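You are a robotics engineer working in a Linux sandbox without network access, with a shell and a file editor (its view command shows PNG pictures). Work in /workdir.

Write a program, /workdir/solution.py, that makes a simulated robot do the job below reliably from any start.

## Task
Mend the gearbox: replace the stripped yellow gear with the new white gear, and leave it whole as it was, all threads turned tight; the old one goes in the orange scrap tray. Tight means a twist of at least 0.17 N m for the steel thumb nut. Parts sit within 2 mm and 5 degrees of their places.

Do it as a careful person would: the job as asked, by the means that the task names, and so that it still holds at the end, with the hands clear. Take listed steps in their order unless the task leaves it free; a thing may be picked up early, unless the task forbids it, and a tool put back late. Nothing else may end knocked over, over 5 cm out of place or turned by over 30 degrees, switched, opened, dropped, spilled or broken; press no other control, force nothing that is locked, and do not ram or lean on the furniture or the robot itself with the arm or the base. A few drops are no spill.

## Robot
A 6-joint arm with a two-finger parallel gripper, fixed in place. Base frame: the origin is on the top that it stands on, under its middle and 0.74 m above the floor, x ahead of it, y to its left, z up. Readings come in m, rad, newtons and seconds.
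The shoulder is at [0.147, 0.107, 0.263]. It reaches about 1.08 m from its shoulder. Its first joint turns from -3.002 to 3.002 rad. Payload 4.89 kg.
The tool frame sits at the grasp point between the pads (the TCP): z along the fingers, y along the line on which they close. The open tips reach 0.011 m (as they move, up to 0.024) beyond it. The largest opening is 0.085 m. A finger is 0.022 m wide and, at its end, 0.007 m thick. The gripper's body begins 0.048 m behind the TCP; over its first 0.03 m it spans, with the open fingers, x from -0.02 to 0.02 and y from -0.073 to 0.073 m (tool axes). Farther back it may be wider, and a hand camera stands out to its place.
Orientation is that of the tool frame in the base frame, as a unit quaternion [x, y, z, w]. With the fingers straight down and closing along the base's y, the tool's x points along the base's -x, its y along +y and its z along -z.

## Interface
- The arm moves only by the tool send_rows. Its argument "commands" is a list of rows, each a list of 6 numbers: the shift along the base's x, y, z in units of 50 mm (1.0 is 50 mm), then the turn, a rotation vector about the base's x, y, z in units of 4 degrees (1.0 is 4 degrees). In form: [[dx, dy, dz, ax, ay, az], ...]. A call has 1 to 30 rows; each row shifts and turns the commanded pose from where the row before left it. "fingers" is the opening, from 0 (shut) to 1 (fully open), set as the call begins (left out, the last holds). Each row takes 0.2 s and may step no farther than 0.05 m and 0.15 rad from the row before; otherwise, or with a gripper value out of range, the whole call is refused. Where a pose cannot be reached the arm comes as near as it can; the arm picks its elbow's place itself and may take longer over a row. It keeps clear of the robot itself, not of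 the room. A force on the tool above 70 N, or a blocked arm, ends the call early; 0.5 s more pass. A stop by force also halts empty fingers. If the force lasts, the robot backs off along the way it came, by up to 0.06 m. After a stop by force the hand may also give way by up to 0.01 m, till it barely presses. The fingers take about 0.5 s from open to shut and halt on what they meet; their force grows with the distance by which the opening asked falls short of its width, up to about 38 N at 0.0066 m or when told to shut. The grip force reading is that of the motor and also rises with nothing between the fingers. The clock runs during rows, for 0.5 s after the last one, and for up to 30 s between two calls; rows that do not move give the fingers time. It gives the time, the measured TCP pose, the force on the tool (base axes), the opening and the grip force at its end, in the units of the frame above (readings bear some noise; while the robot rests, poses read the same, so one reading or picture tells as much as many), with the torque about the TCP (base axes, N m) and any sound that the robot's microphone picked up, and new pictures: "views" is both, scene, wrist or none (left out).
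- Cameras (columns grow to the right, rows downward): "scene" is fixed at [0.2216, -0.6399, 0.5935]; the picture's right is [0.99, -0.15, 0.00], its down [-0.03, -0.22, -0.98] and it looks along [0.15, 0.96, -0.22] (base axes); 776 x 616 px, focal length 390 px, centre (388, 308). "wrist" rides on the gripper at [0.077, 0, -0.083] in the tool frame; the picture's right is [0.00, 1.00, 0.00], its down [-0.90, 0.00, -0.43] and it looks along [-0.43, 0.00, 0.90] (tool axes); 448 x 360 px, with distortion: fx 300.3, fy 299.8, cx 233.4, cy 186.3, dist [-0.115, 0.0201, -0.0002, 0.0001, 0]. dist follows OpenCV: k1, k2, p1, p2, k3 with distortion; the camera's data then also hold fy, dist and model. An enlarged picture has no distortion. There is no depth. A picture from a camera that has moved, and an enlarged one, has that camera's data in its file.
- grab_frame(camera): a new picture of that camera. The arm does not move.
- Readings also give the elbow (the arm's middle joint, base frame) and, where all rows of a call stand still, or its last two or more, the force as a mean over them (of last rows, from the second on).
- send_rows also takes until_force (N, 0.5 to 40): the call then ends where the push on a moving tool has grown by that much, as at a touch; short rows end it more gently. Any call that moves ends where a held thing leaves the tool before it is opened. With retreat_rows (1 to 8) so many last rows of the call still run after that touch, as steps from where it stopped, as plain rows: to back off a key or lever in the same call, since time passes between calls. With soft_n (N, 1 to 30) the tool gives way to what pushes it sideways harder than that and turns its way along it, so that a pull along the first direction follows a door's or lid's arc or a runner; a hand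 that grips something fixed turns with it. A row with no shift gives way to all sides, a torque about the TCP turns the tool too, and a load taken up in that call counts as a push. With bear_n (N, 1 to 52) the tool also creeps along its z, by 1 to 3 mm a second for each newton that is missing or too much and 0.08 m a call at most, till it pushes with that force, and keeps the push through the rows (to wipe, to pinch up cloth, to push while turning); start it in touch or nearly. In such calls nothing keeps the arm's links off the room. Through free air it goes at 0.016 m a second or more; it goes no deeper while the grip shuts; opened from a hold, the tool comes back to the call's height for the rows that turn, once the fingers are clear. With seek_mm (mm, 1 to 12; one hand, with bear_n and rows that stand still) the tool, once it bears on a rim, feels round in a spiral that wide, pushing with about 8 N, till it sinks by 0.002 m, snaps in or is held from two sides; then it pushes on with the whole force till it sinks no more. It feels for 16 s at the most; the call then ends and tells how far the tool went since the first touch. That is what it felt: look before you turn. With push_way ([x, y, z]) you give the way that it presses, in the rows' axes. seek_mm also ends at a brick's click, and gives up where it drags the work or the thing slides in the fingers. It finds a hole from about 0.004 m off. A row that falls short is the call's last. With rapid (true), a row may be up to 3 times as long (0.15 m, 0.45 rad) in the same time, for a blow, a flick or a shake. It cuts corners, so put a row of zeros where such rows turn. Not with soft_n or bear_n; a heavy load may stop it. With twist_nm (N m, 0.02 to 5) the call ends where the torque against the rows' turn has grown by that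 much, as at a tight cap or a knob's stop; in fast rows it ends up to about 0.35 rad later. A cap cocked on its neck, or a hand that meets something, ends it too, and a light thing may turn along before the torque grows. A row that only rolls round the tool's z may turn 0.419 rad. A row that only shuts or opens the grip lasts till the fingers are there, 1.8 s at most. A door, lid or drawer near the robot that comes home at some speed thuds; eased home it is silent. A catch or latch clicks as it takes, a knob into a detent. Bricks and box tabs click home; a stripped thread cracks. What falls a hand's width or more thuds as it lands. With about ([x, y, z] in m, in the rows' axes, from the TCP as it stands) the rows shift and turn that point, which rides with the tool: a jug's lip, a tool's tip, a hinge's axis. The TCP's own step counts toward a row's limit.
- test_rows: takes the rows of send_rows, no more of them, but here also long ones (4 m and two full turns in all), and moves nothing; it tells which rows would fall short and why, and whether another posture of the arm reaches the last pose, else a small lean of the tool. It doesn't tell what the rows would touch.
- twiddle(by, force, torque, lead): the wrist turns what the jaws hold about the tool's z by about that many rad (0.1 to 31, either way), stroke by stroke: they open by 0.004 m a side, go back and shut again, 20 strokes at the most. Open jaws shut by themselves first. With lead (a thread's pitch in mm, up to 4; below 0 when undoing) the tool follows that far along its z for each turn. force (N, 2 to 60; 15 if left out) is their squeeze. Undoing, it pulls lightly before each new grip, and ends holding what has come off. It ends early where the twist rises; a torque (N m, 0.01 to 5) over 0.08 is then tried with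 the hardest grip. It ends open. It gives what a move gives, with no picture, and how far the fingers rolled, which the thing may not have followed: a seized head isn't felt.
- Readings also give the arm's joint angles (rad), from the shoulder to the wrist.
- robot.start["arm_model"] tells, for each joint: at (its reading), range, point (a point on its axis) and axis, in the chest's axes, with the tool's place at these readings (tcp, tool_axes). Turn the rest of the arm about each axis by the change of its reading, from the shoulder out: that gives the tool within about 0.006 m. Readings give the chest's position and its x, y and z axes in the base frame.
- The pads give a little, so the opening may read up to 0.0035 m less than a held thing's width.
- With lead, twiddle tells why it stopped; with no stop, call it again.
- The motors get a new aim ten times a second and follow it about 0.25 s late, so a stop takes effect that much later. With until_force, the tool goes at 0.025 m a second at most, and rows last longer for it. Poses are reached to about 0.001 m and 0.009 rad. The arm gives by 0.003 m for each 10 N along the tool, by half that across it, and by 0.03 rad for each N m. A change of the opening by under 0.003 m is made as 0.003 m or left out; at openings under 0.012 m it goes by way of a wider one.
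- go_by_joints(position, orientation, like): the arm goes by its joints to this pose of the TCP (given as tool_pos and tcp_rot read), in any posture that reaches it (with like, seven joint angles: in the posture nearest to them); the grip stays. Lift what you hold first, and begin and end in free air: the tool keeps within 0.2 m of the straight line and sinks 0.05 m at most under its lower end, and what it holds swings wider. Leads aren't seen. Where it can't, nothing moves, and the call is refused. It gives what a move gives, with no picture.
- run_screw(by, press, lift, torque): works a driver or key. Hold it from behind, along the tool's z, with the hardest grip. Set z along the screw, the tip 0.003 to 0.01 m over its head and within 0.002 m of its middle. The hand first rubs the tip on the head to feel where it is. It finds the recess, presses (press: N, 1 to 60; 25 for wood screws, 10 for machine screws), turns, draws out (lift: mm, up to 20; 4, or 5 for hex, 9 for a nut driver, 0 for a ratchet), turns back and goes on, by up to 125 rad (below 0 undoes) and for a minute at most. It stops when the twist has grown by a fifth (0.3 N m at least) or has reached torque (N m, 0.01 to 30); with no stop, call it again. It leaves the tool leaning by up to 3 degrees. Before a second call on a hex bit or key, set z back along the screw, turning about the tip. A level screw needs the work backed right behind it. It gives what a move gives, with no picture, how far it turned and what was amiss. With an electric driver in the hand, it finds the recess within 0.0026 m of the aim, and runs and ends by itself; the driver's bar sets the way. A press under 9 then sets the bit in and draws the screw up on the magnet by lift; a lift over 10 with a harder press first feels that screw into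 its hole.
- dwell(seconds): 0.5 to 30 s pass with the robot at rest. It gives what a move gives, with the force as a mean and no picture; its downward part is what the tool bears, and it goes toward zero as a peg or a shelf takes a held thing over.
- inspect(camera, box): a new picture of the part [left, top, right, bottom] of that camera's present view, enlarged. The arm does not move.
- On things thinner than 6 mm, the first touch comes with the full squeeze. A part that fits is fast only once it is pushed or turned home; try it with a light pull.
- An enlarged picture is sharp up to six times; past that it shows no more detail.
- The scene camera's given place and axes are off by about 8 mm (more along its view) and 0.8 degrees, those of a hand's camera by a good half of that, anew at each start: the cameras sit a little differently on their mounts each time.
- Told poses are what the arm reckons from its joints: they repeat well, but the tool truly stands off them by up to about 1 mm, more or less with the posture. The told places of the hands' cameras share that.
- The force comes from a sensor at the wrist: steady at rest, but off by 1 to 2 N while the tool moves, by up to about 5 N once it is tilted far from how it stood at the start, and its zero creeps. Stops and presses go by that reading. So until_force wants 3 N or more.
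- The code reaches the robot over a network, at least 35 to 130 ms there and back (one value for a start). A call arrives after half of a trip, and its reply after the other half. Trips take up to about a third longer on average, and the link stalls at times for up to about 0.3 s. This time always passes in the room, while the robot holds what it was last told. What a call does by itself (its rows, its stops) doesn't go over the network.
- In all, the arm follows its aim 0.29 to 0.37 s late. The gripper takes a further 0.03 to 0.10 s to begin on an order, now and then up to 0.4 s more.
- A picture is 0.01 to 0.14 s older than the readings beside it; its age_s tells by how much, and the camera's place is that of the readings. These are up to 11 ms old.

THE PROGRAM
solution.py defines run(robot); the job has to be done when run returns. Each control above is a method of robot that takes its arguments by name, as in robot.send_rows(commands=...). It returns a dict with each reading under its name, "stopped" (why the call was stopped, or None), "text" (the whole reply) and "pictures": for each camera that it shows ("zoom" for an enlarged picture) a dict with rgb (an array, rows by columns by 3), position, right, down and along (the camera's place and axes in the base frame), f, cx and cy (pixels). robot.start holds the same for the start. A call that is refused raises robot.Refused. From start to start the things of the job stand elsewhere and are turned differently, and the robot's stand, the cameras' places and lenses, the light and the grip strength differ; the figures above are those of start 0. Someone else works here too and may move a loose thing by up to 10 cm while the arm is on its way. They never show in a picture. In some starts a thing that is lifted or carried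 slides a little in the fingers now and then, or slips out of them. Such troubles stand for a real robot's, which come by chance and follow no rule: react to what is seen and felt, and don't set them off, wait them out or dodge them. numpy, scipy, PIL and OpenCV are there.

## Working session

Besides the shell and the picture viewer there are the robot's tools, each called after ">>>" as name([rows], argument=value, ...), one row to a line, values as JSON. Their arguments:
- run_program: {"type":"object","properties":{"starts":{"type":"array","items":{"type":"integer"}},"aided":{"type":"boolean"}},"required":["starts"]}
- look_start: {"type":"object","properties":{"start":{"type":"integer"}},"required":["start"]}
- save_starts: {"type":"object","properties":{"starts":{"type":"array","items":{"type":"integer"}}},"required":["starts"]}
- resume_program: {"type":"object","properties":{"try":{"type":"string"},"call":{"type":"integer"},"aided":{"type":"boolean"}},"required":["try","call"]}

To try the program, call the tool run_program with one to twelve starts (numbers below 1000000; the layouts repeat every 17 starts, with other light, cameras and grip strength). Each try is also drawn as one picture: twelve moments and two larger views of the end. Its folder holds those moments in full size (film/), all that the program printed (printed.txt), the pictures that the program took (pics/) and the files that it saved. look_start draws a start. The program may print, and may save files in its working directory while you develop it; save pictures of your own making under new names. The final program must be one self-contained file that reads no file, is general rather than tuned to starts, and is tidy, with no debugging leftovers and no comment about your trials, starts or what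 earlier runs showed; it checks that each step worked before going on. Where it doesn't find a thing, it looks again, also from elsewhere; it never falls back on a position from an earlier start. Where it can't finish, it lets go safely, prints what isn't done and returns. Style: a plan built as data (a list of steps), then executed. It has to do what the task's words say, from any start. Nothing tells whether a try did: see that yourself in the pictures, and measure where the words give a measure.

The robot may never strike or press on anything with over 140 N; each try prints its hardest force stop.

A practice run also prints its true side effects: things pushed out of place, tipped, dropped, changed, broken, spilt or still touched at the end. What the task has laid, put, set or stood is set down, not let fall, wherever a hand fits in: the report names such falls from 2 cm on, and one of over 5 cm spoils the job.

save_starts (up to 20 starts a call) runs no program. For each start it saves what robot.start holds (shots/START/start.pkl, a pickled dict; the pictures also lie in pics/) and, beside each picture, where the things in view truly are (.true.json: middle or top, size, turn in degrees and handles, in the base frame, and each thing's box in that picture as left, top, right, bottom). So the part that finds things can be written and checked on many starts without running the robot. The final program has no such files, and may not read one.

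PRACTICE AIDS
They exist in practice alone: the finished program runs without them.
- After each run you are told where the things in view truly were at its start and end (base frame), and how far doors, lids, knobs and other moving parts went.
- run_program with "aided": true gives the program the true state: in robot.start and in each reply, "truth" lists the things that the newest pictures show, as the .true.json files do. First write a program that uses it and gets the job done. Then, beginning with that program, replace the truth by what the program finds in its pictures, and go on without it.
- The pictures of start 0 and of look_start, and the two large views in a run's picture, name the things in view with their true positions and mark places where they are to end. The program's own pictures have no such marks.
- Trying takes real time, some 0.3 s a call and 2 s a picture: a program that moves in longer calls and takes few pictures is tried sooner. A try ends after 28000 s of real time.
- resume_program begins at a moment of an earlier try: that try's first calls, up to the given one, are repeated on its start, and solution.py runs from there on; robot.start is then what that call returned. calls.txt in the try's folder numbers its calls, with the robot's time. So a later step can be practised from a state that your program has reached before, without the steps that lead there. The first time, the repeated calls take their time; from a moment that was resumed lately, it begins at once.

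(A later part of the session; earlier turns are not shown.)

>>> run_program(starts=[113,114,115,116,117,118,127,129], aided=true)

```text
start 113: the program ran to its end; ended at 1187 s after 491 calls; force stops 0; side effects: none; picture: runs/018_start113/film.png
truly, at the start (base frame, m): new white gear middle [0.778, 0.126, 0.017], turned -113.0 degrees; black gear middle [0.564, 0.095, 0.059], turned 0.0 degrees; aluminium gear middle [0.534, 0.095, 0.068], turned 0.0 degrees; steel output gear middle [0.564, 0.095, 0.082], turned 0.0 degrees; blue gear cover middle [0.545, 0.095, 0.082], turned 0.0 degrees; red output disc middle [0.564, 0.095, 0.092], turned 0.0 degrees; steel thumb nut middle [0.485, 0.095, 0.093], turned 0.0 degrees; steel thumb nut middle [0.605, 0.095, 0.093], turned 0.0 degrees; stripped yellow gear middle [0.534, 0.095, 0.05], turned 0.0 degrees; gear scrap top [0.305, 0.165, 0.012], turned 0.0 degrees; gearbox housing middle [0.545, 0.095, 0.053], turned 0.0 degrees; green work board middle [0.545, 0.075, 0.009], turned 0.0 degrees; gearbox leaflet middle [0.52, 0.375, 0.133], turned 6.0 degrees; orange scrap tray middle [0.305, 0.165, 0.021], turned 0.0 degrees
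truly, at the end (base frame, m): new white gear middle [0.778, 0.126, 0.017], turned -113.0 degrees; black gear middle [0.793, -0.033, 0.017], turned 134.0 degrees; aluminium gear middle [0.405, 0.094, 0.017], turned 0.0 degrees; steel output gear middle [0.685, 0.156, 0.022], turned 0.0 degrees; blue gear cover middle [0.546, -0.005, 0.012], turned 0.0 degrees; red output disc middle [0.426, -0.006, 0.013], turned -18.0 degrees; steel thumb nut middle [0.375, 0.024, 0.015], turned -81.0 degrees; steel thumb nut middle [0.656, -0.034, 0.015], turned -81.0 degrees; stripped yellow gear middle [0.533, 0.095, 0.05], turned 0.0 degrees; gear scrap top [0.305, 0.165, 0.012], turned 0.0 degrees; gearbox housing middle [0.545, 0.095, 0.053], turned 0.0 degrees; green work board middle [0.545, 0.075, 0.009], turned 0.0 degrees
Gave up: it kept going wrong. Not done: take the black gear off; put the yellow gear in the scrap tray; put th

start 114: the program ran to its end; ended at 1276 s after 534 calls; force stops 0; side effects: none; picture: runs/018_start114/film.png
truly, at the start (base frame, m): new white gear middle [0.796, 0.06, 0.017], turned -26.0 degrees; black gear middle [0.564, 0.095, 0.059], turned 0.0 degrees; aluminium gear middle [0.534, 0.095, 0.068], turned 0.0 degrees; steel output gear middle [0.564, 0.095, 0.082], turned 0.0 degrees; blue gear cover middle [0.545, 0.095, 0.082], turned 0.0 degrees; red output disc middle [0.564, 0.095, 0.092], turned 0.0 degrees; steel thumb nut middle [0.485, 0.095, 0.093], turned 0.0 degrees; steel thumb nut middle [0.605, 0.095, 0.093], turned 0.0 degrees; stripped yellow gear middle [0.534, 0.095, 0.05], turned 0.0 degrees; gear scrap top [0.305, 0.165, 0.012], turned 0.0 degrees
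truly, at the end (base frame, m): new white gear middle [0.533, 0.095, 0.05], turned -22.0 degrees; black gear middle [0.651, 0.053, 0.022], turned 2.0 degrees; aluminium gear middle [0.755, -0.025, 0.017], turned -45.0 degrees; steel output gear middle [0.694, 0.155, 0.022], turned 0.0 degrees; blue gear cover middle [0.545, -0.006, 0.012], turned 0.0 degrees; red output disc middle [0.425, -0.007, 0.013], turned 0.0 degrees; steel thumb nut middle [0.377, 0.023, 0.015], turned -79.0 degrees; steel thumb nut middle [0.735, 0.095, 0.015], turned -81.0 degrees; stripped yellow gear middle [0.305, 0.163, 0.021], turned 6.0 degrees; gear scrap top [0.305, 0.165, 0.012], turned 0.0 degrees; gearbox housing middle [0.544, 0.095, 0.053], turned 0.0 degrees; green work board middle [0.545, 0.075, 0.009], turned 0.0 degrees
Gave up: it kept going wrong. Not done: put the black gear on; put the aluminium gear on; put the steel gear o

start 115: the program crashed; ended at 628 s after 179 calls; force stops 0; side effects: gearbox leaflet is still touched; picture: runs/018_start115/film.png
truly, at the start (base frame, m): new white gear middle [0.799, 0.123, 0.017], turned -9.0 degrees; black gear middle [0.564, 0.095, 0.059], turned 0.0 degrees; aluminium gear middle [0.534, 0.095, 0.068], turned 0.0 degrees; steel output gear middle [0.564, 0.095, 0.082], turned 0.0 degrees; blue gear cover middle [0.545, 0.095, 0.082], turned 0.0 degrees; red output disc middle [0.564, 0.095, 0.092], turned 0.0 degrees; steel thumb nut middle [0.485, 0.095, 0.093], turned 0.0 degrees; steel thumb nut middle [0.605, 0.095, 0.093], turned 0.0 degrees; stripped yellow gear middle [0.534, 0.095, 0.05], turned 0.0 degrees; gear scrap top [0.305, 0.165, 0.012], turned 0.0 degrees; green work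 board middle [0.545, 0.075, 0.009], turned 0.0 degrees; gearbox housing middle [0.545, 0.095, 0.053], turned 0.0 degrees
truly, at the end (base frame, m): new white gear middle [0.799, 0.123, 0.017], turned -9.0 degrees; black gear middle [0.563, 0.095, 0.059], turned 0.0 degrees; aluminium gear middle [0.533, 0.095, 0.068], turned 0.0 degrees; steel output gear middle [0.563, 0.095, 0.082], turned 0.0 degrees; blue gear cover middle [0.544, 0.095, 0.082], turned 0.0 degrees; red output disc middle [0.424, -0.004, 0.013], turned 0.0 degrees; steel thumb nut middle [0.391, 0.246, 0.012], turned 90.0 degrees; steel thumb nut middle [0.654, -0.035, 0.015], turned -82.0 degrees; stripped yellow gear middle [0.533, 0.095, 0.05], turned 0.0 degrees; gear scrap top [0.305, 0.165, 0.012], turned 0.0 degrees; gearbox leaflet middle [0.549, 0.4, 0.133], turned 7.0 degrees; gearbox housing middle [0.544, 0.095, 0.053], turned 0.0 degrees; green work board middle [0.545, 0.075, 0.009], turned 0.0 degrees; folded teal t-shirt middle [0.988, 0.315, 0.031], turned 1.0 degrees; folded teal t-shirt middle [0.983, 0.318, 0.01], turned -1.0 degrees; orange scrap tray middle [0.305, 0.165, 0.021], turned 0.0 degrees
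Traceback (most recent call last):
  File "solution.py", line 1252, in run
    job.carry_out(action, part)
    ~~~~~~~~~~~~~^^^^^^^^^^^^^^
  File "solution.py", line 1227, in carry_out
    return action(self) if part is None else action(self, part)
                                             ~~~~~~^^^^^^^^^^^^
  File "solution.py", line 1159, in remove
    self.take(part)
    ~~~~~~~~~^^^^^^
  File "solution.py", line 937, in take
    place = self.locate(part)
  File "solution.py", line 861, in locate
    place = self.examine(part, guess, 10, thorough=searched)
  File "solution.py", line 823, in examine
    score, place = max([(score, place)] + [hunt(view, part, each, heights) for each in guesses], key=first)
                                           ~~~~^^^^^^^^^^^^^^^^^^^^^^^^^^^
  File "solution.py", line 424, in hunt
    return max(found, key=first)
ValueError: max() iterable argument is empty

start 116: the program ran to its end; ended at 903 s after 301 calls; force stops 0; side effects: none; picture: runs/018_start116/film.png
truly, at the start (base frame, m): new white gear middle [0.791, 0.112, 0.017], turned 73.0 degrees; black gear middle [0.564, 0.095, 0.059], turned 0.0 degrees; aluminium gear middle [0.534, 0.095, 0.068], turned 0.0 degrees; steel output gear middle [0.564, 0.095, 0.082], turned 0.0 degrees; blue gear cover middle [0.545, 0.095, 0.082], turned 0.0 degrees; red output disc middle [0.564, 0.095, 0.092], turned 0.0 degrees; steel thumb nut middle [0.485, 0.095, 0.093], turned 0.0 degrees; steel thumb nut middle [0.605, 0.095, 0.093], turned 0.0 degrees; stripped yellow gear middle [0.534, 0.095, 0.05], turned 0.0 degrees; gear scrap top [0.305, 0.165, 0.012], turned 0.0 degrees; gearbox housing middle [0.545, 0.095, 0.053], turned 0.0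 degrees; green work board middle [0.545, 0.075, 0.009], turned 0.0 degrees; orange scrap tray middle [0.305, 0.165, 0.021], turned 0.0 degrees; gearbox leaflet middle [0.531, 0.403, 0.133], turned -7.0 degrees
truly, at the end (base frame, m): new white gear middle [0.548, 0.093, 0.064], turned 105.0 degrees; black gear middle [0.685, 0.035, 0.017], turned 0.0 degrees; aluminium gear middle [0.405, 0.095, 0.017], turned 0.0 degrees; steel output gear middle [0.694, 0.154, 0.022], turned 0.0 degrees; blue gear cover middle [0.544, -0.005, 0.012], turned 0.0 degrees; red output disc middle [0.424, -0.005, 0.013], turned 0.0 degrees; steel thumb nut middle [0.373, 0.025, 0.015], turned -79.0 degrees; steel thumb nut middle [0.654, -0.035, 0.015], turned -80.0 degrees; stripped yellow gear middle [0.306, 0.164, 0.021], turned 0.0 degrees; gear scrap top [0.305, 0.165, 0.012], turned 0.0 degrees; orange scrap tray middle [0.305, 0.165, 0.021], turned 0.0 degrees; gearbox housing middle [0.545, 0.095, 0.053], turned 0.0 degrees; green work board middle [0.545, 0.075, 0.009], turned 0.0 degrees; teal t-shirt middle [0.071, 0.305, 0.039], its own corners (two of the hem, then the upper outer ends) [[0.152, 0.3, 0.006], [0.076, 0.282, 0.005], [0.055, 0.403, 0.005], [0.132, 0.232, 0.007]], the middle of its top edge [-0.021, 0.358, 0.006], 17% lying open
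Gave up: the white gear is not to be seen. Not done: put the white gear on; put the black gear on; put the alu

start 117: the program ran to its end; ended at 614 s after 191 calls; force stops 0; side effects: none; picture: runs/018_start117/film.png
truly, at the start (base frame, m): new white gear middle [0.687, 0.042, 0.017], turned 51.0 degrees; black gear middle [0.564, 0.095, 0.059], turned 0.0 degrees; aluminium gear middle [0.534, 0.095, 0.068], turned 0.0 degrees; steel output gear middle [0.564, 0.095, 0.082], turned 0.0 degrees; blue gear cover middle [0.545, 0.095, 0.082], turned 0.0 degrees; red output disc middle [0.564, 0.095, 0.092], turned 0.0 degrees; steel thumb nut middle [0.485, 0.095, 0.093], turned 0.0 degrees; steel thumb nut middle [0.605, 0.095, 0.093], turned 0.0 degrees; stripped yellow gear middle [0.534, 0.095, 0.05], turned 0.0 degrees; gear scrap top [0.305, 0.165, 0.012], turned 0.0 degrees; green work board middle [0.545, 0.075, 0.009], turned 0.0 degrees; gearbox housing middle [0.545, 0.095, 0.053], turned 0.0 degrees
truly, at the end (base frame, m): new white gear middle [0.687, 0.042, 0.017], turned 51.0 degrees; black gear middle [0.563, 0.097, 0.059], turned 0.0 degrees; aluminium gear middle [0.533, 0.097, 0.068], turned 0.0 degrees; steel output gear middle [0.563, 0.098, 0.082], turned 0.0 degrees; blue gear cover middle [0.544, 0.098, 0.082], turned 0.0 degrees; red output disc middle [0.426, -0.004, 0.013], turned 0.0 degrees; steel thumb nut middle [0.443, 0.08, 0.02], turned -92.0 degrees; steel thumb nut middle [0.746, 0.097, 0.015], turned -80.0 degrees; stripped yellow gear middle [0.533, 0.097, 0.05], turned 0.0 degrees; gear scrap top [0.305, 0.165, 0.012], turned 0.0 degrees; gearbox housing middle [0.544, 0.097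, 0.053], turned 0.0 degrees; green work board middle [0.545, 0.075, 0.009], turned 0.0 degrees; orange scrap tray middle [0.305, 0.165, 0.021], turned 0.0 degrees; gearbox leaflet middle [0.486, 0.403, 0.133], turned 9.0 degrees
Gave up: it kept going wrong. Not done: take the first thumb nut off; take the blue cover off; take the steel

start 118: the program crashed; ended at 332 s after 113 calls; force stops 0; side effects: gearbox leaflet is still touched; picture: runs/018_start118/film.png
truly, at the start (base frame, m): new white gear middle [0.721, 0.069, 0.017], turned 139.0 degrees; black gear middle [0.564, 0.095, 0.059], turned 0.0 degrees; aluminium gear middle [0.534, 0.095, 0.068], turned 0.0 degrees; steel output gear middle [0.564, 0.095, 0.082], turned 0.0 degrees; blue gear cover middle [0.545, 0.095, 0.082], turned 0.0 degrees; red output disc middle [0.564, 0.095, 0.092], turned 0.0 degrees; steel thumb nut middle [0.485, 0.095, 0.093], turned 0.0 degrees; steel thumb nut middle [0.605, 0.095, 0.093], turned 0.0 degrees; stripped yellow gear middle [0.534, 0.095, 0.05], turned 0.0 degrees; gear scrap top [0.305, 0.165, 0.012], turned 0.0 degrees; gearbox leaflet middle [0.532, 0.392, 0.133], turned 6.0 degrees; orange scrap tray middle [0.305, 0.165, 0.021], turned 0.0 degrees; gearbox housing middle [0.545, 0.095, 0.053], turned 0.0 degrees; green work board middle [0.545, 0.075, 0.009], turned 0.0 degrees; teal t-shirt middle [0.071, 0.305, 0.039], its own corners (two of the hem, then the upper outer ends) [[0.152, 0.3, 0.006], [0.076, 0.282, 0.005], [0.055, 0.403, 0.005], [0.132, 0.232, 0.007]], the middle of its top edge [-0.021, 0.358, 0.006], 17% lying open; white basket middle [0.08, 0.315, 0.04], turned 90.0 degrees
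truly, at the end (base frame, m): new white gear middle [0.721, 0.069, 0.017], turned 139.0 degrees; black gear middle [0.564, 0.095, 0.059], turned 0.0 degrees; aluminium gear middle [0.534, 0.095, 0.068], turned 0.0 degrees; steel output gear middle [0.564, 0.095, 0.082], turned 0.0 degrees; blue gear cover middle [0.545, 0.095, 0.082], turned 0.0 degrees; red output disc middle [0.425, -0.005, 0.013], turned 0.0 degrees; steel thumb nut middle [0.485, 0.095, 0.093], turned 0.0 degrees; steel thumb nut middle [0.728, 0.171, 0.02], turned 100.0 degrees; stripped yellow gear middle [0.534, 0.095, 0.05], turned 0.0 degrees; gear scrap top [0.305, 0.165, 0.012], turned 0.0 degrees; gearbox leaflet middle [0.525, 0.419, 0.133], turned 9.0 degrees; gearbox housing middle [0.545, 0.095, 0.053], turned 0.0 degrees; green work board middle [0.545, 0.075, 0.009], turned 0.0 degrees; orange scrap tray middle [0.305, 0.165, 0.021], turned 0.0 degrees; folded teal t-shirt middle [0.983, 0.318, 0.01], turned -1.0 degrees; folded teal t-shirt middle [0.988, 0.315, 0.031], turned 1.0 degrees
Traceback (most recent call last):
  File "solution.py", line 1252, in run
    job.carry_out(action, part)
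    ~~~~~~~~~~~~~^^^^^^^^^^^^^^
  File "solution.py", line 1227, in carry_out
    return action(self) if part is None else action(self, part)
                                             ~~~~~~^^^^^^^^^^^^
  File "solution.py", line 1159, in remove
    self.take(part)
    ~~~~~~~~~^^^^^^
  File "solution.py", line 937, in take
    place = self.locate(part)
  File "solution.py", line 861, in locate
    place = self.examine(part, guess, 10, thorough=searched)
  File "solution.py", line 823, in examine
    score, place = max([(score, place)] + [hunt(view, part, each, heights) for each in guesses], key=first)
                                           ~~~~^^^^^^^^^^^^^^^^^^^^^^^^^^^
  File "solution.py", line 424, in hunt
    return max(found, key=first)
ValueError: max() iterable argument is empty

start 127: the program ran to its end; ended at 1493 s after 524 calls; force stops 0; side effects: none; picture: runs/018_start127/film.png
truly, at the start (base frame, m): new white gear middle [0.787, 0.129, 0.017], turned -128.0 degrees; black gear middle [0.564, 0.095, 0.059], turned 0.0 degrees; aluminium gear middle [0.534, 0.095, 0.068], turned 0.0 degrees; steel output gear middle [0.564, 0.095, 0.082], turned 0.0 degrees; blue gear cover middle [0.545, 0.095, 0.082], turned 0.0 degrees; red output disc middle [0.564, 0.095, 0.092], turned 0.0 degrees; steel thumb nut middle [0.485, 0.095, 0.093], turned 0.0 degrees; steel thumb nut middle [0.605, 0.095, 0.093], turned 0.0 degrees; stripped yellow gear middle [0.534, 0.095, 0.05], turned 0.0 degrees; gear scrap top [0.305, 0.165, 0.012], turned 0.0 degrees; gearbox housing middle [0.545, 0.095, 0.053], turned 0.0 degrees; green work board middle [0.545, 0.075, 0.009], turned 0.0 degrees; gearbox leaflet middle [0.534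, 0.393, 0.133], turned 9.0 degrees; orange scrap tray middle [0.305, 0.165, 0.021], turned 0.0 degrees
truly, at the end (base frame, m): new white gear middle [0.531, 0.094, 0.05], turned -96.0 degrees; black gear middle [0.561, 0.094, 0.059], turned 40.0 degrees; aluminium gear middle [0.531, 0.094, 0.068], turned 2.0 degrees; steel output gear middle [0.561, 0.095, 0.081], turned 1.0 degrees; blue gear cover middle [0.542, 0.094, 0.082], turned 1.0 degrees; red output disc middle [0.561, 0.095, 0.091], turned 0.0 degrees; steel thumb nut middle [0.482, 0.094, 0.093], turned -86.0 degrees; steel thumb nut middle [0.602, 0.095, 0.093], turned -105.0 degrees; stripped yellow gear middle [0.305, 0.164, 0.021], turned 0.0 degrees; gear scrap top [0.305, 0.165, 0.012], turned 0.0 degrees; gearbox housing middle [0.542, 0.094, 0.053], turned 1.0 degrees; green work board middle [0.545, 0.075, 0.009], turned 0.0 degrees; gearbox leaflet middle [0.534, 0.393, 0.133], turned 9.0 degrees; orange scrap tray middle [0.305, 0.165, 0.021], turned 0.0 degrees
The gearbox is mended.

start 129: the program ran to its end; ended at 769 s after 254 calls; force stops 0; side effects: none; picture: runs/018_start129/film.png
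truly, at the start (base frame, m): new white gear middle [0.082, -0.68, 0.017], turned 102.0 degrees; black gear middle [0.095, -0.514, 0.059], turned -90.0 degrees; aluminium gear middle [0.095, -0.484, 0.068], turned -90.0 degrees; steel output gear middle [0.095, -0.514, 0.082], turned -90.0 degrees; blue gear cover middle [0.095, -0.495, 0.082], turned -90.0 degrees; red output disc middle [0.095, -0.514, 0.092], turned -90.0 degrees; steel thumb nut middle [0.095, -0.435, 0.093], turned -90.0 degrees; steel thumb nut middle [0.095, -0.555, 0.093], turned -90.0 degrees; stripped yellow gear middle [0.095, -0.484, 0.05], turned -90.0 degrees; gear scrap top [0.165, -0.255, 0.012], turned -90.0 degrees; gearbox housing middle [0.095, -0.495, 0.053], turned -90.0 degrees; gearbox leaflet middle [0.366, -0.435, 0.133], turned -85.0 degrees; green work board middle [0.075, -0.495, 0.009], turned -90.0 degrees
truly, at the end (base frame, m): new white gear middle [0.082, -0.68, 0.017], turned 102.0 degrees; black gear middle [0.096, -0.513, 0.059], turned -90.0 degrees; aluminium gear middle [0.096, -0.483, 0.068], turned -90.0 degrees; steel output gear middle [0.098, -0.626, 0.02], turned 32.0 degrees; blue gear cover middle [0.005, -0.635, 0.012], turned -90.0 degrees; red output disc middle [-0.037, -0.754, 0.013], turned -90.0 degrees; steel thumb nut middle [0.033, -0.744, 0.015], turned -171.0 degrees; steel thumb nut middle [0.094, -0.745, 0.015], turned -172.0 degrees; stripped yellow gear middle [0.095, -0.483, 0.05], turned -90.0 degrees; gear scrap top [0.165, -0.255, 0.012], turned -90.0 degrees; gearbox housing middle [0.095, -0.494, 0.053], turned -90.0 degrees; green work board middle [0.075, -0.495, 0.009], turned -90.0 degrees; orange scrap tray middle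 [0.165, -0.255, 0.021], turned -90.0 degrees; gearbox leaflet middle [0.366, -0.435, 0.133], turned -85.0 degrees
Gave up: the steel gear is not to be seen. Not done: take the steel gear off; take the aluminium gear off; tak
```

```bash
cd /workdir && ls && cat src/p0_head.py src/p1_shapes.py
```

```text
dev
pics
runs
shots
solution.py
src
src_017
start0
v
"""Mend the gearbox: strip it down, swap the yellow gear for the white one, build it up again.

Lengths are in millimetres and angles in radians; a pose is a 4 x 4 matrix in the base frame.
"""
from collections import namedtuple
from contextlib import suppress
from dataclasses import dataclass
from itertools import islice, product
from operator import itemgetter

import cv2
import numpy as np
from scipy.optimize import least_squares
from scipy.spatial.transform import Rotation

UP = np.array([0.0, 0.0, 1.0])


# ---------------------------------------------------------------- poses

def pose(place=(0, 0, 0), turn=(0, 0, 0)):
    """The pose with this origin and this rotation vector."""
    matrix = np.eye(4)
    matrix[:3, :3] = Rotation.from_rotvec(turn).as_matrix()
    matrix[:3, 3] = place
    return matrix


def level(x=0.0, y=0.0, z=0.0, yaw=0.0):
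    return pose((x, y, z), (0, 0, yaw))


def inverse(matrix):
    return np.linalg.inv(matrix)


def mapped(matrix, points):
    return np.asarray(points, float) @ matrix[:3, :3].T + matrix[:3, 3]


def yaw_of(matrix):
    return np.arctan2(matrix[1, 0], matrix[0, 0])


def tilt_of(matrix):
    return np.arccos(np.clip(matrix[2, 2], -1, 1))


def wrapped(angle, period=2 * np.pi):
    return (angle + period / 2) % period - period / 2


def apart(one, other):
    """The level distance between the origins of two poses."""
    return np.linalg.norm(one[:2, 3] - other[:2, 3])


def lifted(matrix, rise):
    return level(z=rise) @ matrix


def turn_between(start, end):
    """The rotation vector, in the base's axes, that turns one pose into the other."""
    return Rotation.from_matrix(end[:3, :3] @ start[:3, :3].T).as_rotvec()


# ---------------------------------------------------------------- what things look like

# edges: rows of x, y, z and the heading of the edge's normal; period: the turn after which it looks the same
Shape = namedtuple('Shape', 'edges solids period')
# an upright box, or the cylinder inside it
Solid = namedtuple('Solid', 'middle half round')


def block(x, y, low, high, half_x, half_y):
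    return Solid(np.array([x, y, (low + high) / 2]), np.array([half_x, half_y, (high - low) / 2]), False)


def drum(x, low, high, radius):
    return block(x, 0, low, high, radius, radius)._replace(round=True)


def polar(radius, angle, z, heading, x=0.0, y=0.0):
    return np.column_stack(np.broadcast_arrays(x + radius * np.cos(angle), y + radius * np.sin(angle), z, heading))


def ring(z, radius, x=0.0, y=0.0, points=None):
    angle = np.linspace(0, 2 * np.pi, points or int(12 + 5 * radius), endpoint=False)
    return polar(radius, angle, z, angle, x, y)


def oblong(z, half_x, half_y, gap=3.0, corner=3.0):
    along, across = (np.linspace(corner - half, half - corner, int(2 * half / gap)) for half in (half_x, half_y))
    sides = [(along, side * half_y, z, np.pi / 2) for side in (-1, 1)]
    sides += [(side * half_x, across, z, 0.0) for side in (-1, 1)]
    return np.vstack([np.column_stack(np.broadcast_arrays(*side)) for side in sides])


def teeth(z, count, tip, flanks):
    """Teeth round a wheel; each flank point is given by its radius, half the tooth's width there and its slant."""
    angle = (np.arange(count) + 0.375) * 2 * np.pi / count
    rows = [polar(tip, angle, z, angle)]
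    for radius, half, slant in flanks:
        rows += [polar(radius, angle + side * half / radius, z, angle + side * slant) for side in (-1, 1)]
    return np.vstack(rows)


def radius_of(shape):
    return np.linalg.norm(shape.edges[:, :2], axis=1).max()


def joined(pieces):
    """One shape out of pairs of an unturned pose and a shape."""
    edges = [shape.edges + np.append(place[:3, 3], 0) for place, shape in pieces]
    solids = [solid._replace(middle=solid.middle + place[:3, 3]) for place, shape in pieces for solid in shape.solids]
    return Shape(np.vstack(edges), solids, 2 * np.pi)


@dataclass(eq=False)
class Part:
    name: str
    shape: Shape            # with all its fine edges, and its origin in the middle of its underside
    rough: Shape            # with the edges that show from afar
    tint: str
    width: float            # between the pads
    rim: float              # the top of the side that is gripped
    seat: np.ndarray        # its pose in the housing
    entry: float            # the top of the shaft or stud that it is slid on to
    sure: float             # the score from which it counts as seen
    threaded: bool = False


def gear(name, tint, count, hub, x, z, entry, top=None):
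    pitch = count / 2
    top = [ring(18, 3.3, points=40)] if top is None else top
    wheel = teeth(8, count, pitch + 1, [(pitch - 0.5, 0.92, 1.23), (pitch + 0.3, 0.65, 1.23)])
    solids = [drum(0, 0, 8, pitch - 0.5)] + [drum(0, 0, height, radius) for height, radius in hub]
    return Part(name, Shape(np.vstack([wheel, *top]), solids, 2 * np.pi / count),
                Shape(np.vstack([ring(8, pitch), *top]), solids, 0), tint, count - 1, 8, level(x, 0, z), entry, 0.5)


def thumb_nut(name, x):
    bore, solids = ring(14, 3.35, points=50), [drum(0, 0, 14, 12)]
    knurl = teeth(14, 28, 12.35, [(12.0, 0.6, 0.9)])
    return Part(name, Shape(np.vstack([knurl, bore]), solids, 2 * np.pi / 28),
                Shape(np.vstack([ring(14, 12), bore]), solids, 0), 'grey', 24, 14, level(x, 0, 86), 97, 0.68, True)


def output_disc():
    plain = Shape(np.vstack([ring(9, 16.8), ring(9, 5.1)]), [drum(0, 0, 9, 17)], 0)
    holes = [ring(9, 1.0, x, y, 8) for x, y, _, _ in ring(9, 12, points=8)]
    return Part('red disc', Shape(np.vstack([plain.edges, *holes]), plain.solids, np.pi / 4), plain,
                'red', 34, 9, level(19, 0, 87), 95, 0.68)


def gear_cover():
    holes = [ring(8, radius, x) for x, radius in ((-60, 3.45), (-11, 3.45), (19, 7.3), (60, 3.45))]
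    shape = Shape(np.vstack([oblong(8, 74, 15, 2, 1), *holes]), [block(0, 0, 0, 8, 74, 15)], 2 * np.pi)
    return Part('blue cover', shape, shape, 'blue', 30, 8, level(0, 0, 78), 97, 0.65)


def bare_housing():
    screws = [ring(16.3, 2.0, x, y, 30) for x in (-86, 86) for y in (-31, 31)]
    screws += [ring(39.6, 2.35, -41, y, 30) for y in (-12, 12)]
    pins = [(-60, 97, 2.0), (-11, 85, 1.5), (19, 90, 1.5), (60, 97, 2.0)]
    edges = [oblong(14.7, 95.7, 41.7, 4), oblong(38.7, 75.5, 30.4, 4), *screws]
    edges += [ring(top, radius, x, points=24) for x, top, radius in pins]
    solids = [block(0, 0, 8, 14.7, 95.7, 41.7), block(0, 0, 8, 38.7, 75.5, 30.4), drum(-41, 39, 49, 7)]
    solids += [drum(x, 39, top, 3) for x, top, _ in pins] + [drum(x, 39, 78, 6.5) for x in (-60, 60)]
    return Shape(np.vstack(edges), solids, 2 * np.pi)


YELLOW = gear('yellow gear', 'yellow', 48, [(18, 7.5)], -11, 41, 85)
WHITE = gear('white gear', 'grey', 48, [(18, 7.5)], -11, 41, 85)
BLACK = gear('black gear', 'grey', 46, [(18, 8.5)], 19, 50, 90)
ALUMINIUM = gear('aluminium gear', 'grey', 44, [(18, 10.5)], -11, 59, 85)
STEEL = gear('steel gear', 'grey', 40, [(18.5, 7), (27, 4.5)], 19, 68, 90, [ring(18.5, 6.9), ring(27, 3.55)])
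COVER = gear_cover()
FIRST_NUT, SECOND_NUT = thumb_nut('first thumb nut', -60), thumb_nut('second thumb nut', 60)
DISC = output_disc()
STACK = [BLACK, ALUMINIUM, STEEL, COVER, FIRST_NUT, SECOND_NUT, DISC]     # above the stripped gear, from below

HOUSING = bare_housing()
GEARBOX = joined([(level(), HOUSING)] + [(part.seat, part.rough) for part in (COVER, FIRST_NUT, SECOND_NUT, DISC)]
                 + [(part.seat, Shape(np.zeros((0, 4)), part.shape.solids, 0))
                    for part in (YELLOW, BLACK, ALUMINIUM, STEEL)])
TRAY = Shape(np.vstack([oblong(34, 55, 50, 3, 12), oblong(34, 52, 47, 3, 12)]),
             [block(x, 0, 8, 34, 1.5, 50) for x in (-53.5, 53.5)] + [block(0, y, 8, 34, 55, 1.5) for y in (-48.5, 48.5)],
             np.pi)
BOARD_TOP, TRAY_FLOOR = 8.0, 12.0
```

```bash
cd /workdir && cat src/p2_vision.py
```

```text
# ---------------------------------------------------------------- seeing

first = itemgetter(0)


def edge_flow(image):
    """Each pixel's edge direction as the cosine and sine of twice its angle, fading out where there is no edge."""
    smooth = cv2.GaussianBlur(image, (0, 0), 0.8)
    right, down = (cv2.Sobel(smooth, cv2.CV_32F, *order, scale=0.125) for order in ((1, 0), (0, 1)))
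    power = (right ** 2 + down ** 2).sum(2, keepdims=True)
    flow = np.dstack([(right ** 2 - down ** 2).sum(2), 2 * (right * down).sum(2)])
    return flow / (power + np.float32(4 + 6 * np.percentile(power, 30)))


def sample(image, pixels):
    pixels = pixels.astype(np.float32)
    return cv2.remap(image, pixels[..., 0], pixels[..., 1], cv2.INTER_CUBIC, borderMode=cv2.BORDER_REPLICATE)


def hidden(points, eye, bodies):
    """Which points the eye can't see for the bodies, given as pairs of a pose and its solids."""
    covered = np.zeros(len(points), bool)
    for place, solids in bodies:
        start = mapped(inverse(place), points)
        way = mapped(inverse(place), eye) - start + 1e-6
        way /= np.linalg.norm(way, axis=1, keepdims=True)
        for solid in solids:
            offset = start - solid.middle
            faces = np.stack([(side * solid.half - offset) / way for side in (-1, 1)])
            enter, leave = np.maximum(faces.min(0).max(1), 0), faces.max(0).min(1)
            if solid.round:
                slope = (way[:, :2] ** 2).sum(1)
                nearest = -(offset[:, :2] * way[:, :2]).sum(1) / slope
                outside = ((offset[:, :2] ** 2).sum(1) - solid.half[0] ** 2) / slope
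                span = np.sqrt(np.maximum(nearest ** 2 - outside, 0))
                enter, leave = np.maximum(enter, nearest - span), np.minimum(leave, nearest + span)
            covered |= leave - enter > 0.5
    return covered


class View:
    """A picture with its camera. The mount is the camera's true pose within the told one."""

    def __init__(self, picture, mount, bodies=()):
        axes = np.array([picture['right'], picture['down'], picture['along']]).T
        self.told = pose(1000 * np.array(picture['position']), Rotation.from_matrix(axes).as_rotvec())
        self.mount = mount
        self.bodies = list(bodies)
        self.rgb = np.asarray(picture['rgb'])
        self.size = np.array(self.rgb.shape[1::-1])
        self.focal = np.array([picture['f'], picture.get('fy', picture['f'])])
        self.centre = np.array([picture['cx'], picture['cy']]) - 0.5
        self.bend = np.array(picture.get('dist', np.zeros(5)), float)
        self.image = cv2.GaussianBlur(self.rgb.astype(np.float32), (0, 0), 0.6)
        self.flow = edge_flow(self.rgb.astype(np.float32))

    @property
    def frame(self):
        return self.told @ self.mount

    def project(self, points):
        local = mapped(inverse(self.frame), points)
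        flat = local[..., :2] / np.maximum(local[..., 2:], 1.0)
        square = np.minimum((flat ** 2).sum(-1, keepdims=True), 2.0)
        return flat * (1 + self.bend[0] * square + self.bend[1] * square ** 2) * self.focal + self.centre

    def on_level(self, pixels, z):
        """The points of height z that these pixels show."""
        lens = np.array([[self.focal[0], 0, self.centre[0]], [0, self.focal[1], self.centre[1]], [0, 0, 1]])
        flat = cv2.undistortPoints(np.array(pixels, float).reshape(-1, 1, 2), lens, self.bend)[:, 0]
        rays = np.column_stack([flat, np.ones(len(flat))]) @ self.frame[:3, :3].T
        return self.frame[:3, 3] + rays * (z - self.frame[2, 3]) / np.minimum(rays[:, 2:], -1e-3)

    def shows(self, points, bodies=()):
        pixels = self.project(points)
        inside = ((pixels > 3) & (pixels < self.size - 4)).all(1)
        return inside & ~hidden(points, self.frame[:3, 3], self.bodies + list(bodies))

    def plan(self, place, z, cells, grain):
        """The picture as seen square on to the plane of height z in a pose, with its origin in the middle."""
        x, y = np.meshgrid(*[np.arange(-cells, cells + 1) * grain] * 2)
        pixels = self.project(mapped(place, np.dstack([x, y, np.full_like(x, z)])))
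        stride = np.linalg.norm(pixels[cells, cells] - pixels[cells, cells + 1])
        return sample(cv2.GaussianBlur(self.image, (0, 0), min(0.4 * stride, 5)), pixels)

    def outline(self, shape, place, bodies=()):
        """The edges of a shape that are in sight, and their normals in the picture."""
        edges = shape.edges[self.shows(mapped(place, shape.edges[:, :3]), [(place, shape.solids), *bodies])]
        points = edges[:, :3]
        ahead = points + polar(0.1, edges[:, 3] + np.pi / 2, 0, 0)[:, :3]
        along = self.project(mapped(place, ahead)) - self.project(mapped(place, points))
        return points, along[:, ::-1] * (1, -1) / np.linalg.norm(along, axis=1, keepdims=True)

    def agreement(self, shape, place, bodies=()):
        """How well the picture's edges follow a shape: near 0 by chance, 1 at best."""
        points, normals = self.outline(shape, place, bodies)
        if len(points) < 20:
            return 0.0
        flow = sample(self.flow, self.project(mapped(place, points))[None])[0]
        doubled = np.column_stack([normals[:, 0] ** 2 - normals[:, 1] ** 2, 2 * normals.prod(1)])
        return float((flow * doubled).sum(1).mean())

    def match(self, shape, place, span, bodies=()):
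        """For each edge point in sight, the picture's edge within span pixels: point, pixel, normal and weight."""
        points, normals = self.outline(shape, place, bodies)
        if not len(points):
            return points, normals, normals, np.zeros(0)
        pixels = self.project(mapped(place, points))
        steps = np.arange(-span - 1, span + 1.01, 0.5)
        line = pixels[:, None] + normals[:, None] * steps[:, None]
        profile = sum(sample(self.image, line + side * normals[:, None, ::-1] * (1, -1)) for side in (-0.7, 0, 0.7))
        slope, steps = np.linalg.norm(profile[:, 2:] - profile[:, :-2], axis=2) / 3, steps[1:-1]
        best = np.clip((slope * np.exp(-0.5 * (steps / span) ** 2)).argmax(1), 1, len(steps) - 2)
        before, peak, after = (slope[np.arange(len(points)), best + k] for k in (-1, 0, 1))
        offset = steps[best] + 0.5 * np.clip(0.5 * (before - after) / np.minimum(before - 2 * peak + after, -1e-6), -1, 1)
        return points, pixels + normals * offset[:, None], normals, np.clip((peak - 2) / 10, 0, 1)


def misfit(view, matches, place):
    points, pixels, normals, weights = matches
    return ((view.project(mapped(place, points)) - pixels) * normals).sum(1) * weights


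def search(view, shape, guess, reach, yaws, grain, count=1):
    """Slide and turn a shape in the plane of its guessed pose; the best poses with their scores, best first."""
    half = int(radius_of(shape) / grain) + 1
    spread = int(reach / grain)
    heights = np.unique(shape.edges[:, 2])
    flows = [edge_flow(view.plan(guess, z, half + spread, grain)) for z in heights]
    scores = np.zeros((len(yaws), 2 * spread + 1, 2 * spread + 1), np.float32)
    for score, yaw in zip(scores, yaws):
        for z, flow in zip(heights, flows):
            edges = shape.edges[shape.edges[:, 2] == z]
            cells = np.rint(mapped(level(yaw=yaw), edges[:, :3]) / grain).astype(int) + half
            stamp = np.zeros((2 * half + 1, 2 * half + 1, 2), np.float32)
            np.add.at(stamp, (cells[:, 1], cells[:, 0]), polar(1, 2 * (edges[:, 3] + yaw), 0, 0)[:, :2])
            score += cv2.matchTemplate(flow, stamp, cv2.TM_CCORR) / len(shape.edges)
    best, turn, found = scores.max(0), scores.argmax(0), []
    for _ in range(count):
        row, column = np.unravel_index(best.argmax(), best.shape)
        shift = level((column - spread) * grain, (row - spread) * grain, 0, yaws[turn[row, column]])
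        found.append((float(best[row, column]), guess @ shift))
        cv2.circle(best, (int(column), int(row)), int(10 / grain), -1, -1)
    return found


FLAT = (10, 10, 0, 0, 0, 1)          # how far a fit may move x, y, z and turn about each of them
FREE = (10, 10, 5, 0.3, 0.3, 1)


def fit(views, shape, place, slack=FLAT, spans=(3, 2, 1.5), bodies=()):
    """The pose near this one at which the shape lies best on the edges of all views."""
    slack = np.array(slack, float)
    free = slack > 0

    def moved(values):
        change = np.zeros(6)
        change[free] = values * slack[free]
        return place @ pose(change[:3], change[3:])

    def errors(values):
        return np.concatenate([values] + [misfit(view, each, moved(values)) for view, each in zip(views, matches)])

    values = np.zeros(free.sum())
    for span in spans:
        matches = [view.match(shape, moved(values), span, bodies) for view in views]
        values = least_squares(errors, values, loss='cauchy', f_scale=span / 3, max_nfev=10).x
    return moved(values)


def turns(shape, grain, span=2 * np.pi):
    """Yaws within a span that cover the ways in which a shape can lie, as finely as the grain asks."""
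    span = min(span, shape.period)
    count = int(span * radius_of(shape) / (1.8 * grain)) + 1
    return (np.arange(count) - count // 2) * span / count


def tints(colours):
    """For each tint, which of these colours have it."""
    red, green, blue = np.moveaxis(colours + 5.0, -1, 0)
    found = {'red': red > 1.6 * green, 'blue': (blue > 2.1 * red) & (blue > 1.25 * green)}
    found['yellow'] = (red > 1.6 * blue) & ~found['red']
    found['grey'] = ~(found['red'] | found['blue'] | found['yellow'])
    found['orange'] = (red > 1.4 * green) & (green > 1.15 * blue)
    found['green'] = (green > 1.15 * red) & (green > 1.02 * blue) & (green < 2.2 * red)
    return found


def chroma(colours):
    return colours / (colours.sum(-1, keepdims=True) + 1e-3)


def blobs(mask, least):
    """The pixels of each patch in a mask that has at least so many, largest first."""
    count, labels = cv2.connectedComponents(mask.astype(np.uint8))
    sizes = np.bincount(labels.ravel())
    order = sorted(range(1, count), key=lambda label: -sizes[label])
    return [np.argwhere(labels == label)[:, ::-1] for label in order if sizes[label] >= least]


def has_tint(view, part, place):
    """Whether the picture has the part's colour where its top face would be."""
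    points = mapped(place, ring(part.rim, 0.4 * part.width)[:, :3])
    return bool(tints(np.median(sample(view.image, view.project(points)[None])[0], axis=0))[part.tint])


def pin_down(view, part, guess, reach, slack=FLAT, bodies=()):
    """The score and exact pose of a part that lies within reach of the guess and in about its plane."""
    grain = max(0.3, radius_of(part.shape) / 100)
    yaws = turns(part.shape, grain, 0.3 if part is COVER else 1.0)
    place = search(view, part.shape, guess, reach, yaws, grain)[0][1]
    place = fit([view], part.shape, place, slack, bodies=bodies)
    score = view.agreement(part.shape, place, bodies)
    return (score if has_tint(view, part, place) else score / 2), place


def hunt(view, part, guess, heights, reach=12, most_lean=0.6, bodies=()):
    """Like pin_down, for a part that may lean and may lie at any of the heights along the guess's line of sight."""
    eye, top = view.frame[:3, 3], mapped(guess, part.rim * UP)
    steps = np.arange(-4, 5) * 0.15
    leans = [(x, y, 0) for x in steps for y in steps if np.hypot(x, y) <= most_lean + 0.01]
    grain = max(1.0, radius_of(part.rough) / 50)
    starts = [pose(eye + (top - eye) * (z + part.rim - eye[2]) / (top[2] - eye[2]), lean)
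              @ level(z=-part.rim, yaw=yaw_of(guess)) for z in heights for lean in leans]
    tries = [search(view, part.rough, start, reach, turns(part.rough, grain, 0.15), grain)[0] for start in starts]
    found = []
    for _, place in sorted(tries, key=first, reverse=True)[:8]:
        place = fit([view], part.rough, place, FREE, (8, 6, 4), bodies)
        for _ in range(2):
            score, place = pin_down(view, part, place, 1.5, FREE, bodies)
        found.append((score, place))
    return max(found, key=first)


def spot_parts(view, part, centre, heights, taken):
    """Poses near the centre where the part may lie, likeliest first, leaving out the points that are taken."""
    grain = max(1.2, radius_of(part.rough) / 35)
    tries = []
    for z in heights:
        tries += search(view, part.rough, level(*centre[:2], z), 230, turns(part.rough, grain), grain, 12)
    tries = [(score + 0.3 * has_tint(view, part, place), place) for score, place in tries]
    eye, spots = view.frame[:3, 3], []
    sights = [(point - eye) / np.linalg.norm(point - eye) for point in taken]
    for _, place in sorted(tries, key=first, reverse=True):
        top = mapped(place, part.rim * UP)
        sight = (top - eye) / np.linalg.norm(top - eye)
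        if view.shows(top[None])[0] and all(np.linalg.norm(sight - other) > 0.025 for other in sights):
            sights.append(sight)
            spots.append(place)
    return spots


def spot_gearbox(view):
    """The gearbox's pose if the picture shows it, found by its blue cover with the red disc on it."""
    colours = tints(view.image)
    mask = cv2.morphologyEx((colours['blue'] | colours['red']).astype(np.uint8), cv2.MORPH_CLOSE, np.ones((3, 3)))
    found = []
    for pixels in blobs(mask, 150)[:6]:
        points = view.on_level(pixels, COVER.seat[2, 3] + COVER.rim)[:, :2]
        axis = np.linalg.eigh(np.cov(points.T))[1][:, 1]
        for side in (-1, 1):
            guess = level(*points.mean(0), 0, np.arctan2(side * axis[1], side * axis[0]))
            score, place = search(view, GEARBOX, guess, 35, np.radians(np.arange(-7.5, 8, 1.5)), 1.5)[0]
            if score > 0.3 and has_tint(view, DISC, place @ DISC.seat):
                found.append((score, place))
    return max(found, key=first)[1] if found else None


def spot_tray(view):
    """The scrap tray's pose if the picture shows the whole of it."""
    for pixels in blobs(tints(view.image)['orange'], 1500)[:2]:
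        middle, sides, angle = cv2.minAreaRect(view.on_level(pixels, 33)[:, :2].astype(np.float32))
        if np.abs(np.sort(sides) - (101, 111)).max() < 7:
            return fit([view], TRAY, level(*middle, 0, np.radians(angle + 90 * (sides[1] > sides[0]))))
    return None


def calibrate(views, guess):
    """The wrist camera's mount and the pose of the whole gearbox, from views of it from several sides."""
    marks = (DISC, FIRST_NUT, SECOND_NUT)
    points = np.array([part.seat[:3, 3] + part.rim * UP for part in marks])
    spots = []
    for view in views:
        near = search(view, GEARBOX, guess, 25, np.radians([-3, -1.5, 0, 1.5, 3]), 1.0)[0][1]
        found = [search(view, part.rough, near @ part.seat, 8, [0], 0.4)[0] for part in marks]
        pixels = view.project([mapped(place, part.rim * UP) for part, (_, place) in zip(marks, found)])
        spots.append((points, pixels, np.array([[score > 0.3] for score, _ in found])))
    slack = np.array([5, 5, 5, 0.01, 0.01, 0.01, 20, 20, 0.2, 0.1])

    def adopt(values):
        change = values * slack
        for view in views:
            view.mount = pose(change[:3], change[3:6])
        return guess @ level(*change[6:])

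    def spot_errors(values):
        place = adopt(values)
        return np.concatenate([values] + [((view.project(mapped(place, points)) - pixels) * seen).ravel()
                                          for view, (points, pixels, seen) in zip(views, spots)])

    def edge_errors(values):
        place = adopt(values)
        return np.concatenate([3 * values] + [misfit(view, each, place) for view, each in zip(views, matches)])

    values = least_squares(spot_errors, np.zeros(10), loss='soft_l1').x
    for span in (3, 2, 2, 1.5):
        matches = [view.match(GEARBOX, adopt(values), span) for view in views]
        values = least_squares(edge_errors, values, loss='cauchy', f_scale=span / 3, max_nfev=10).x
    place = adopt(values)
    return views[0].mount, place
```

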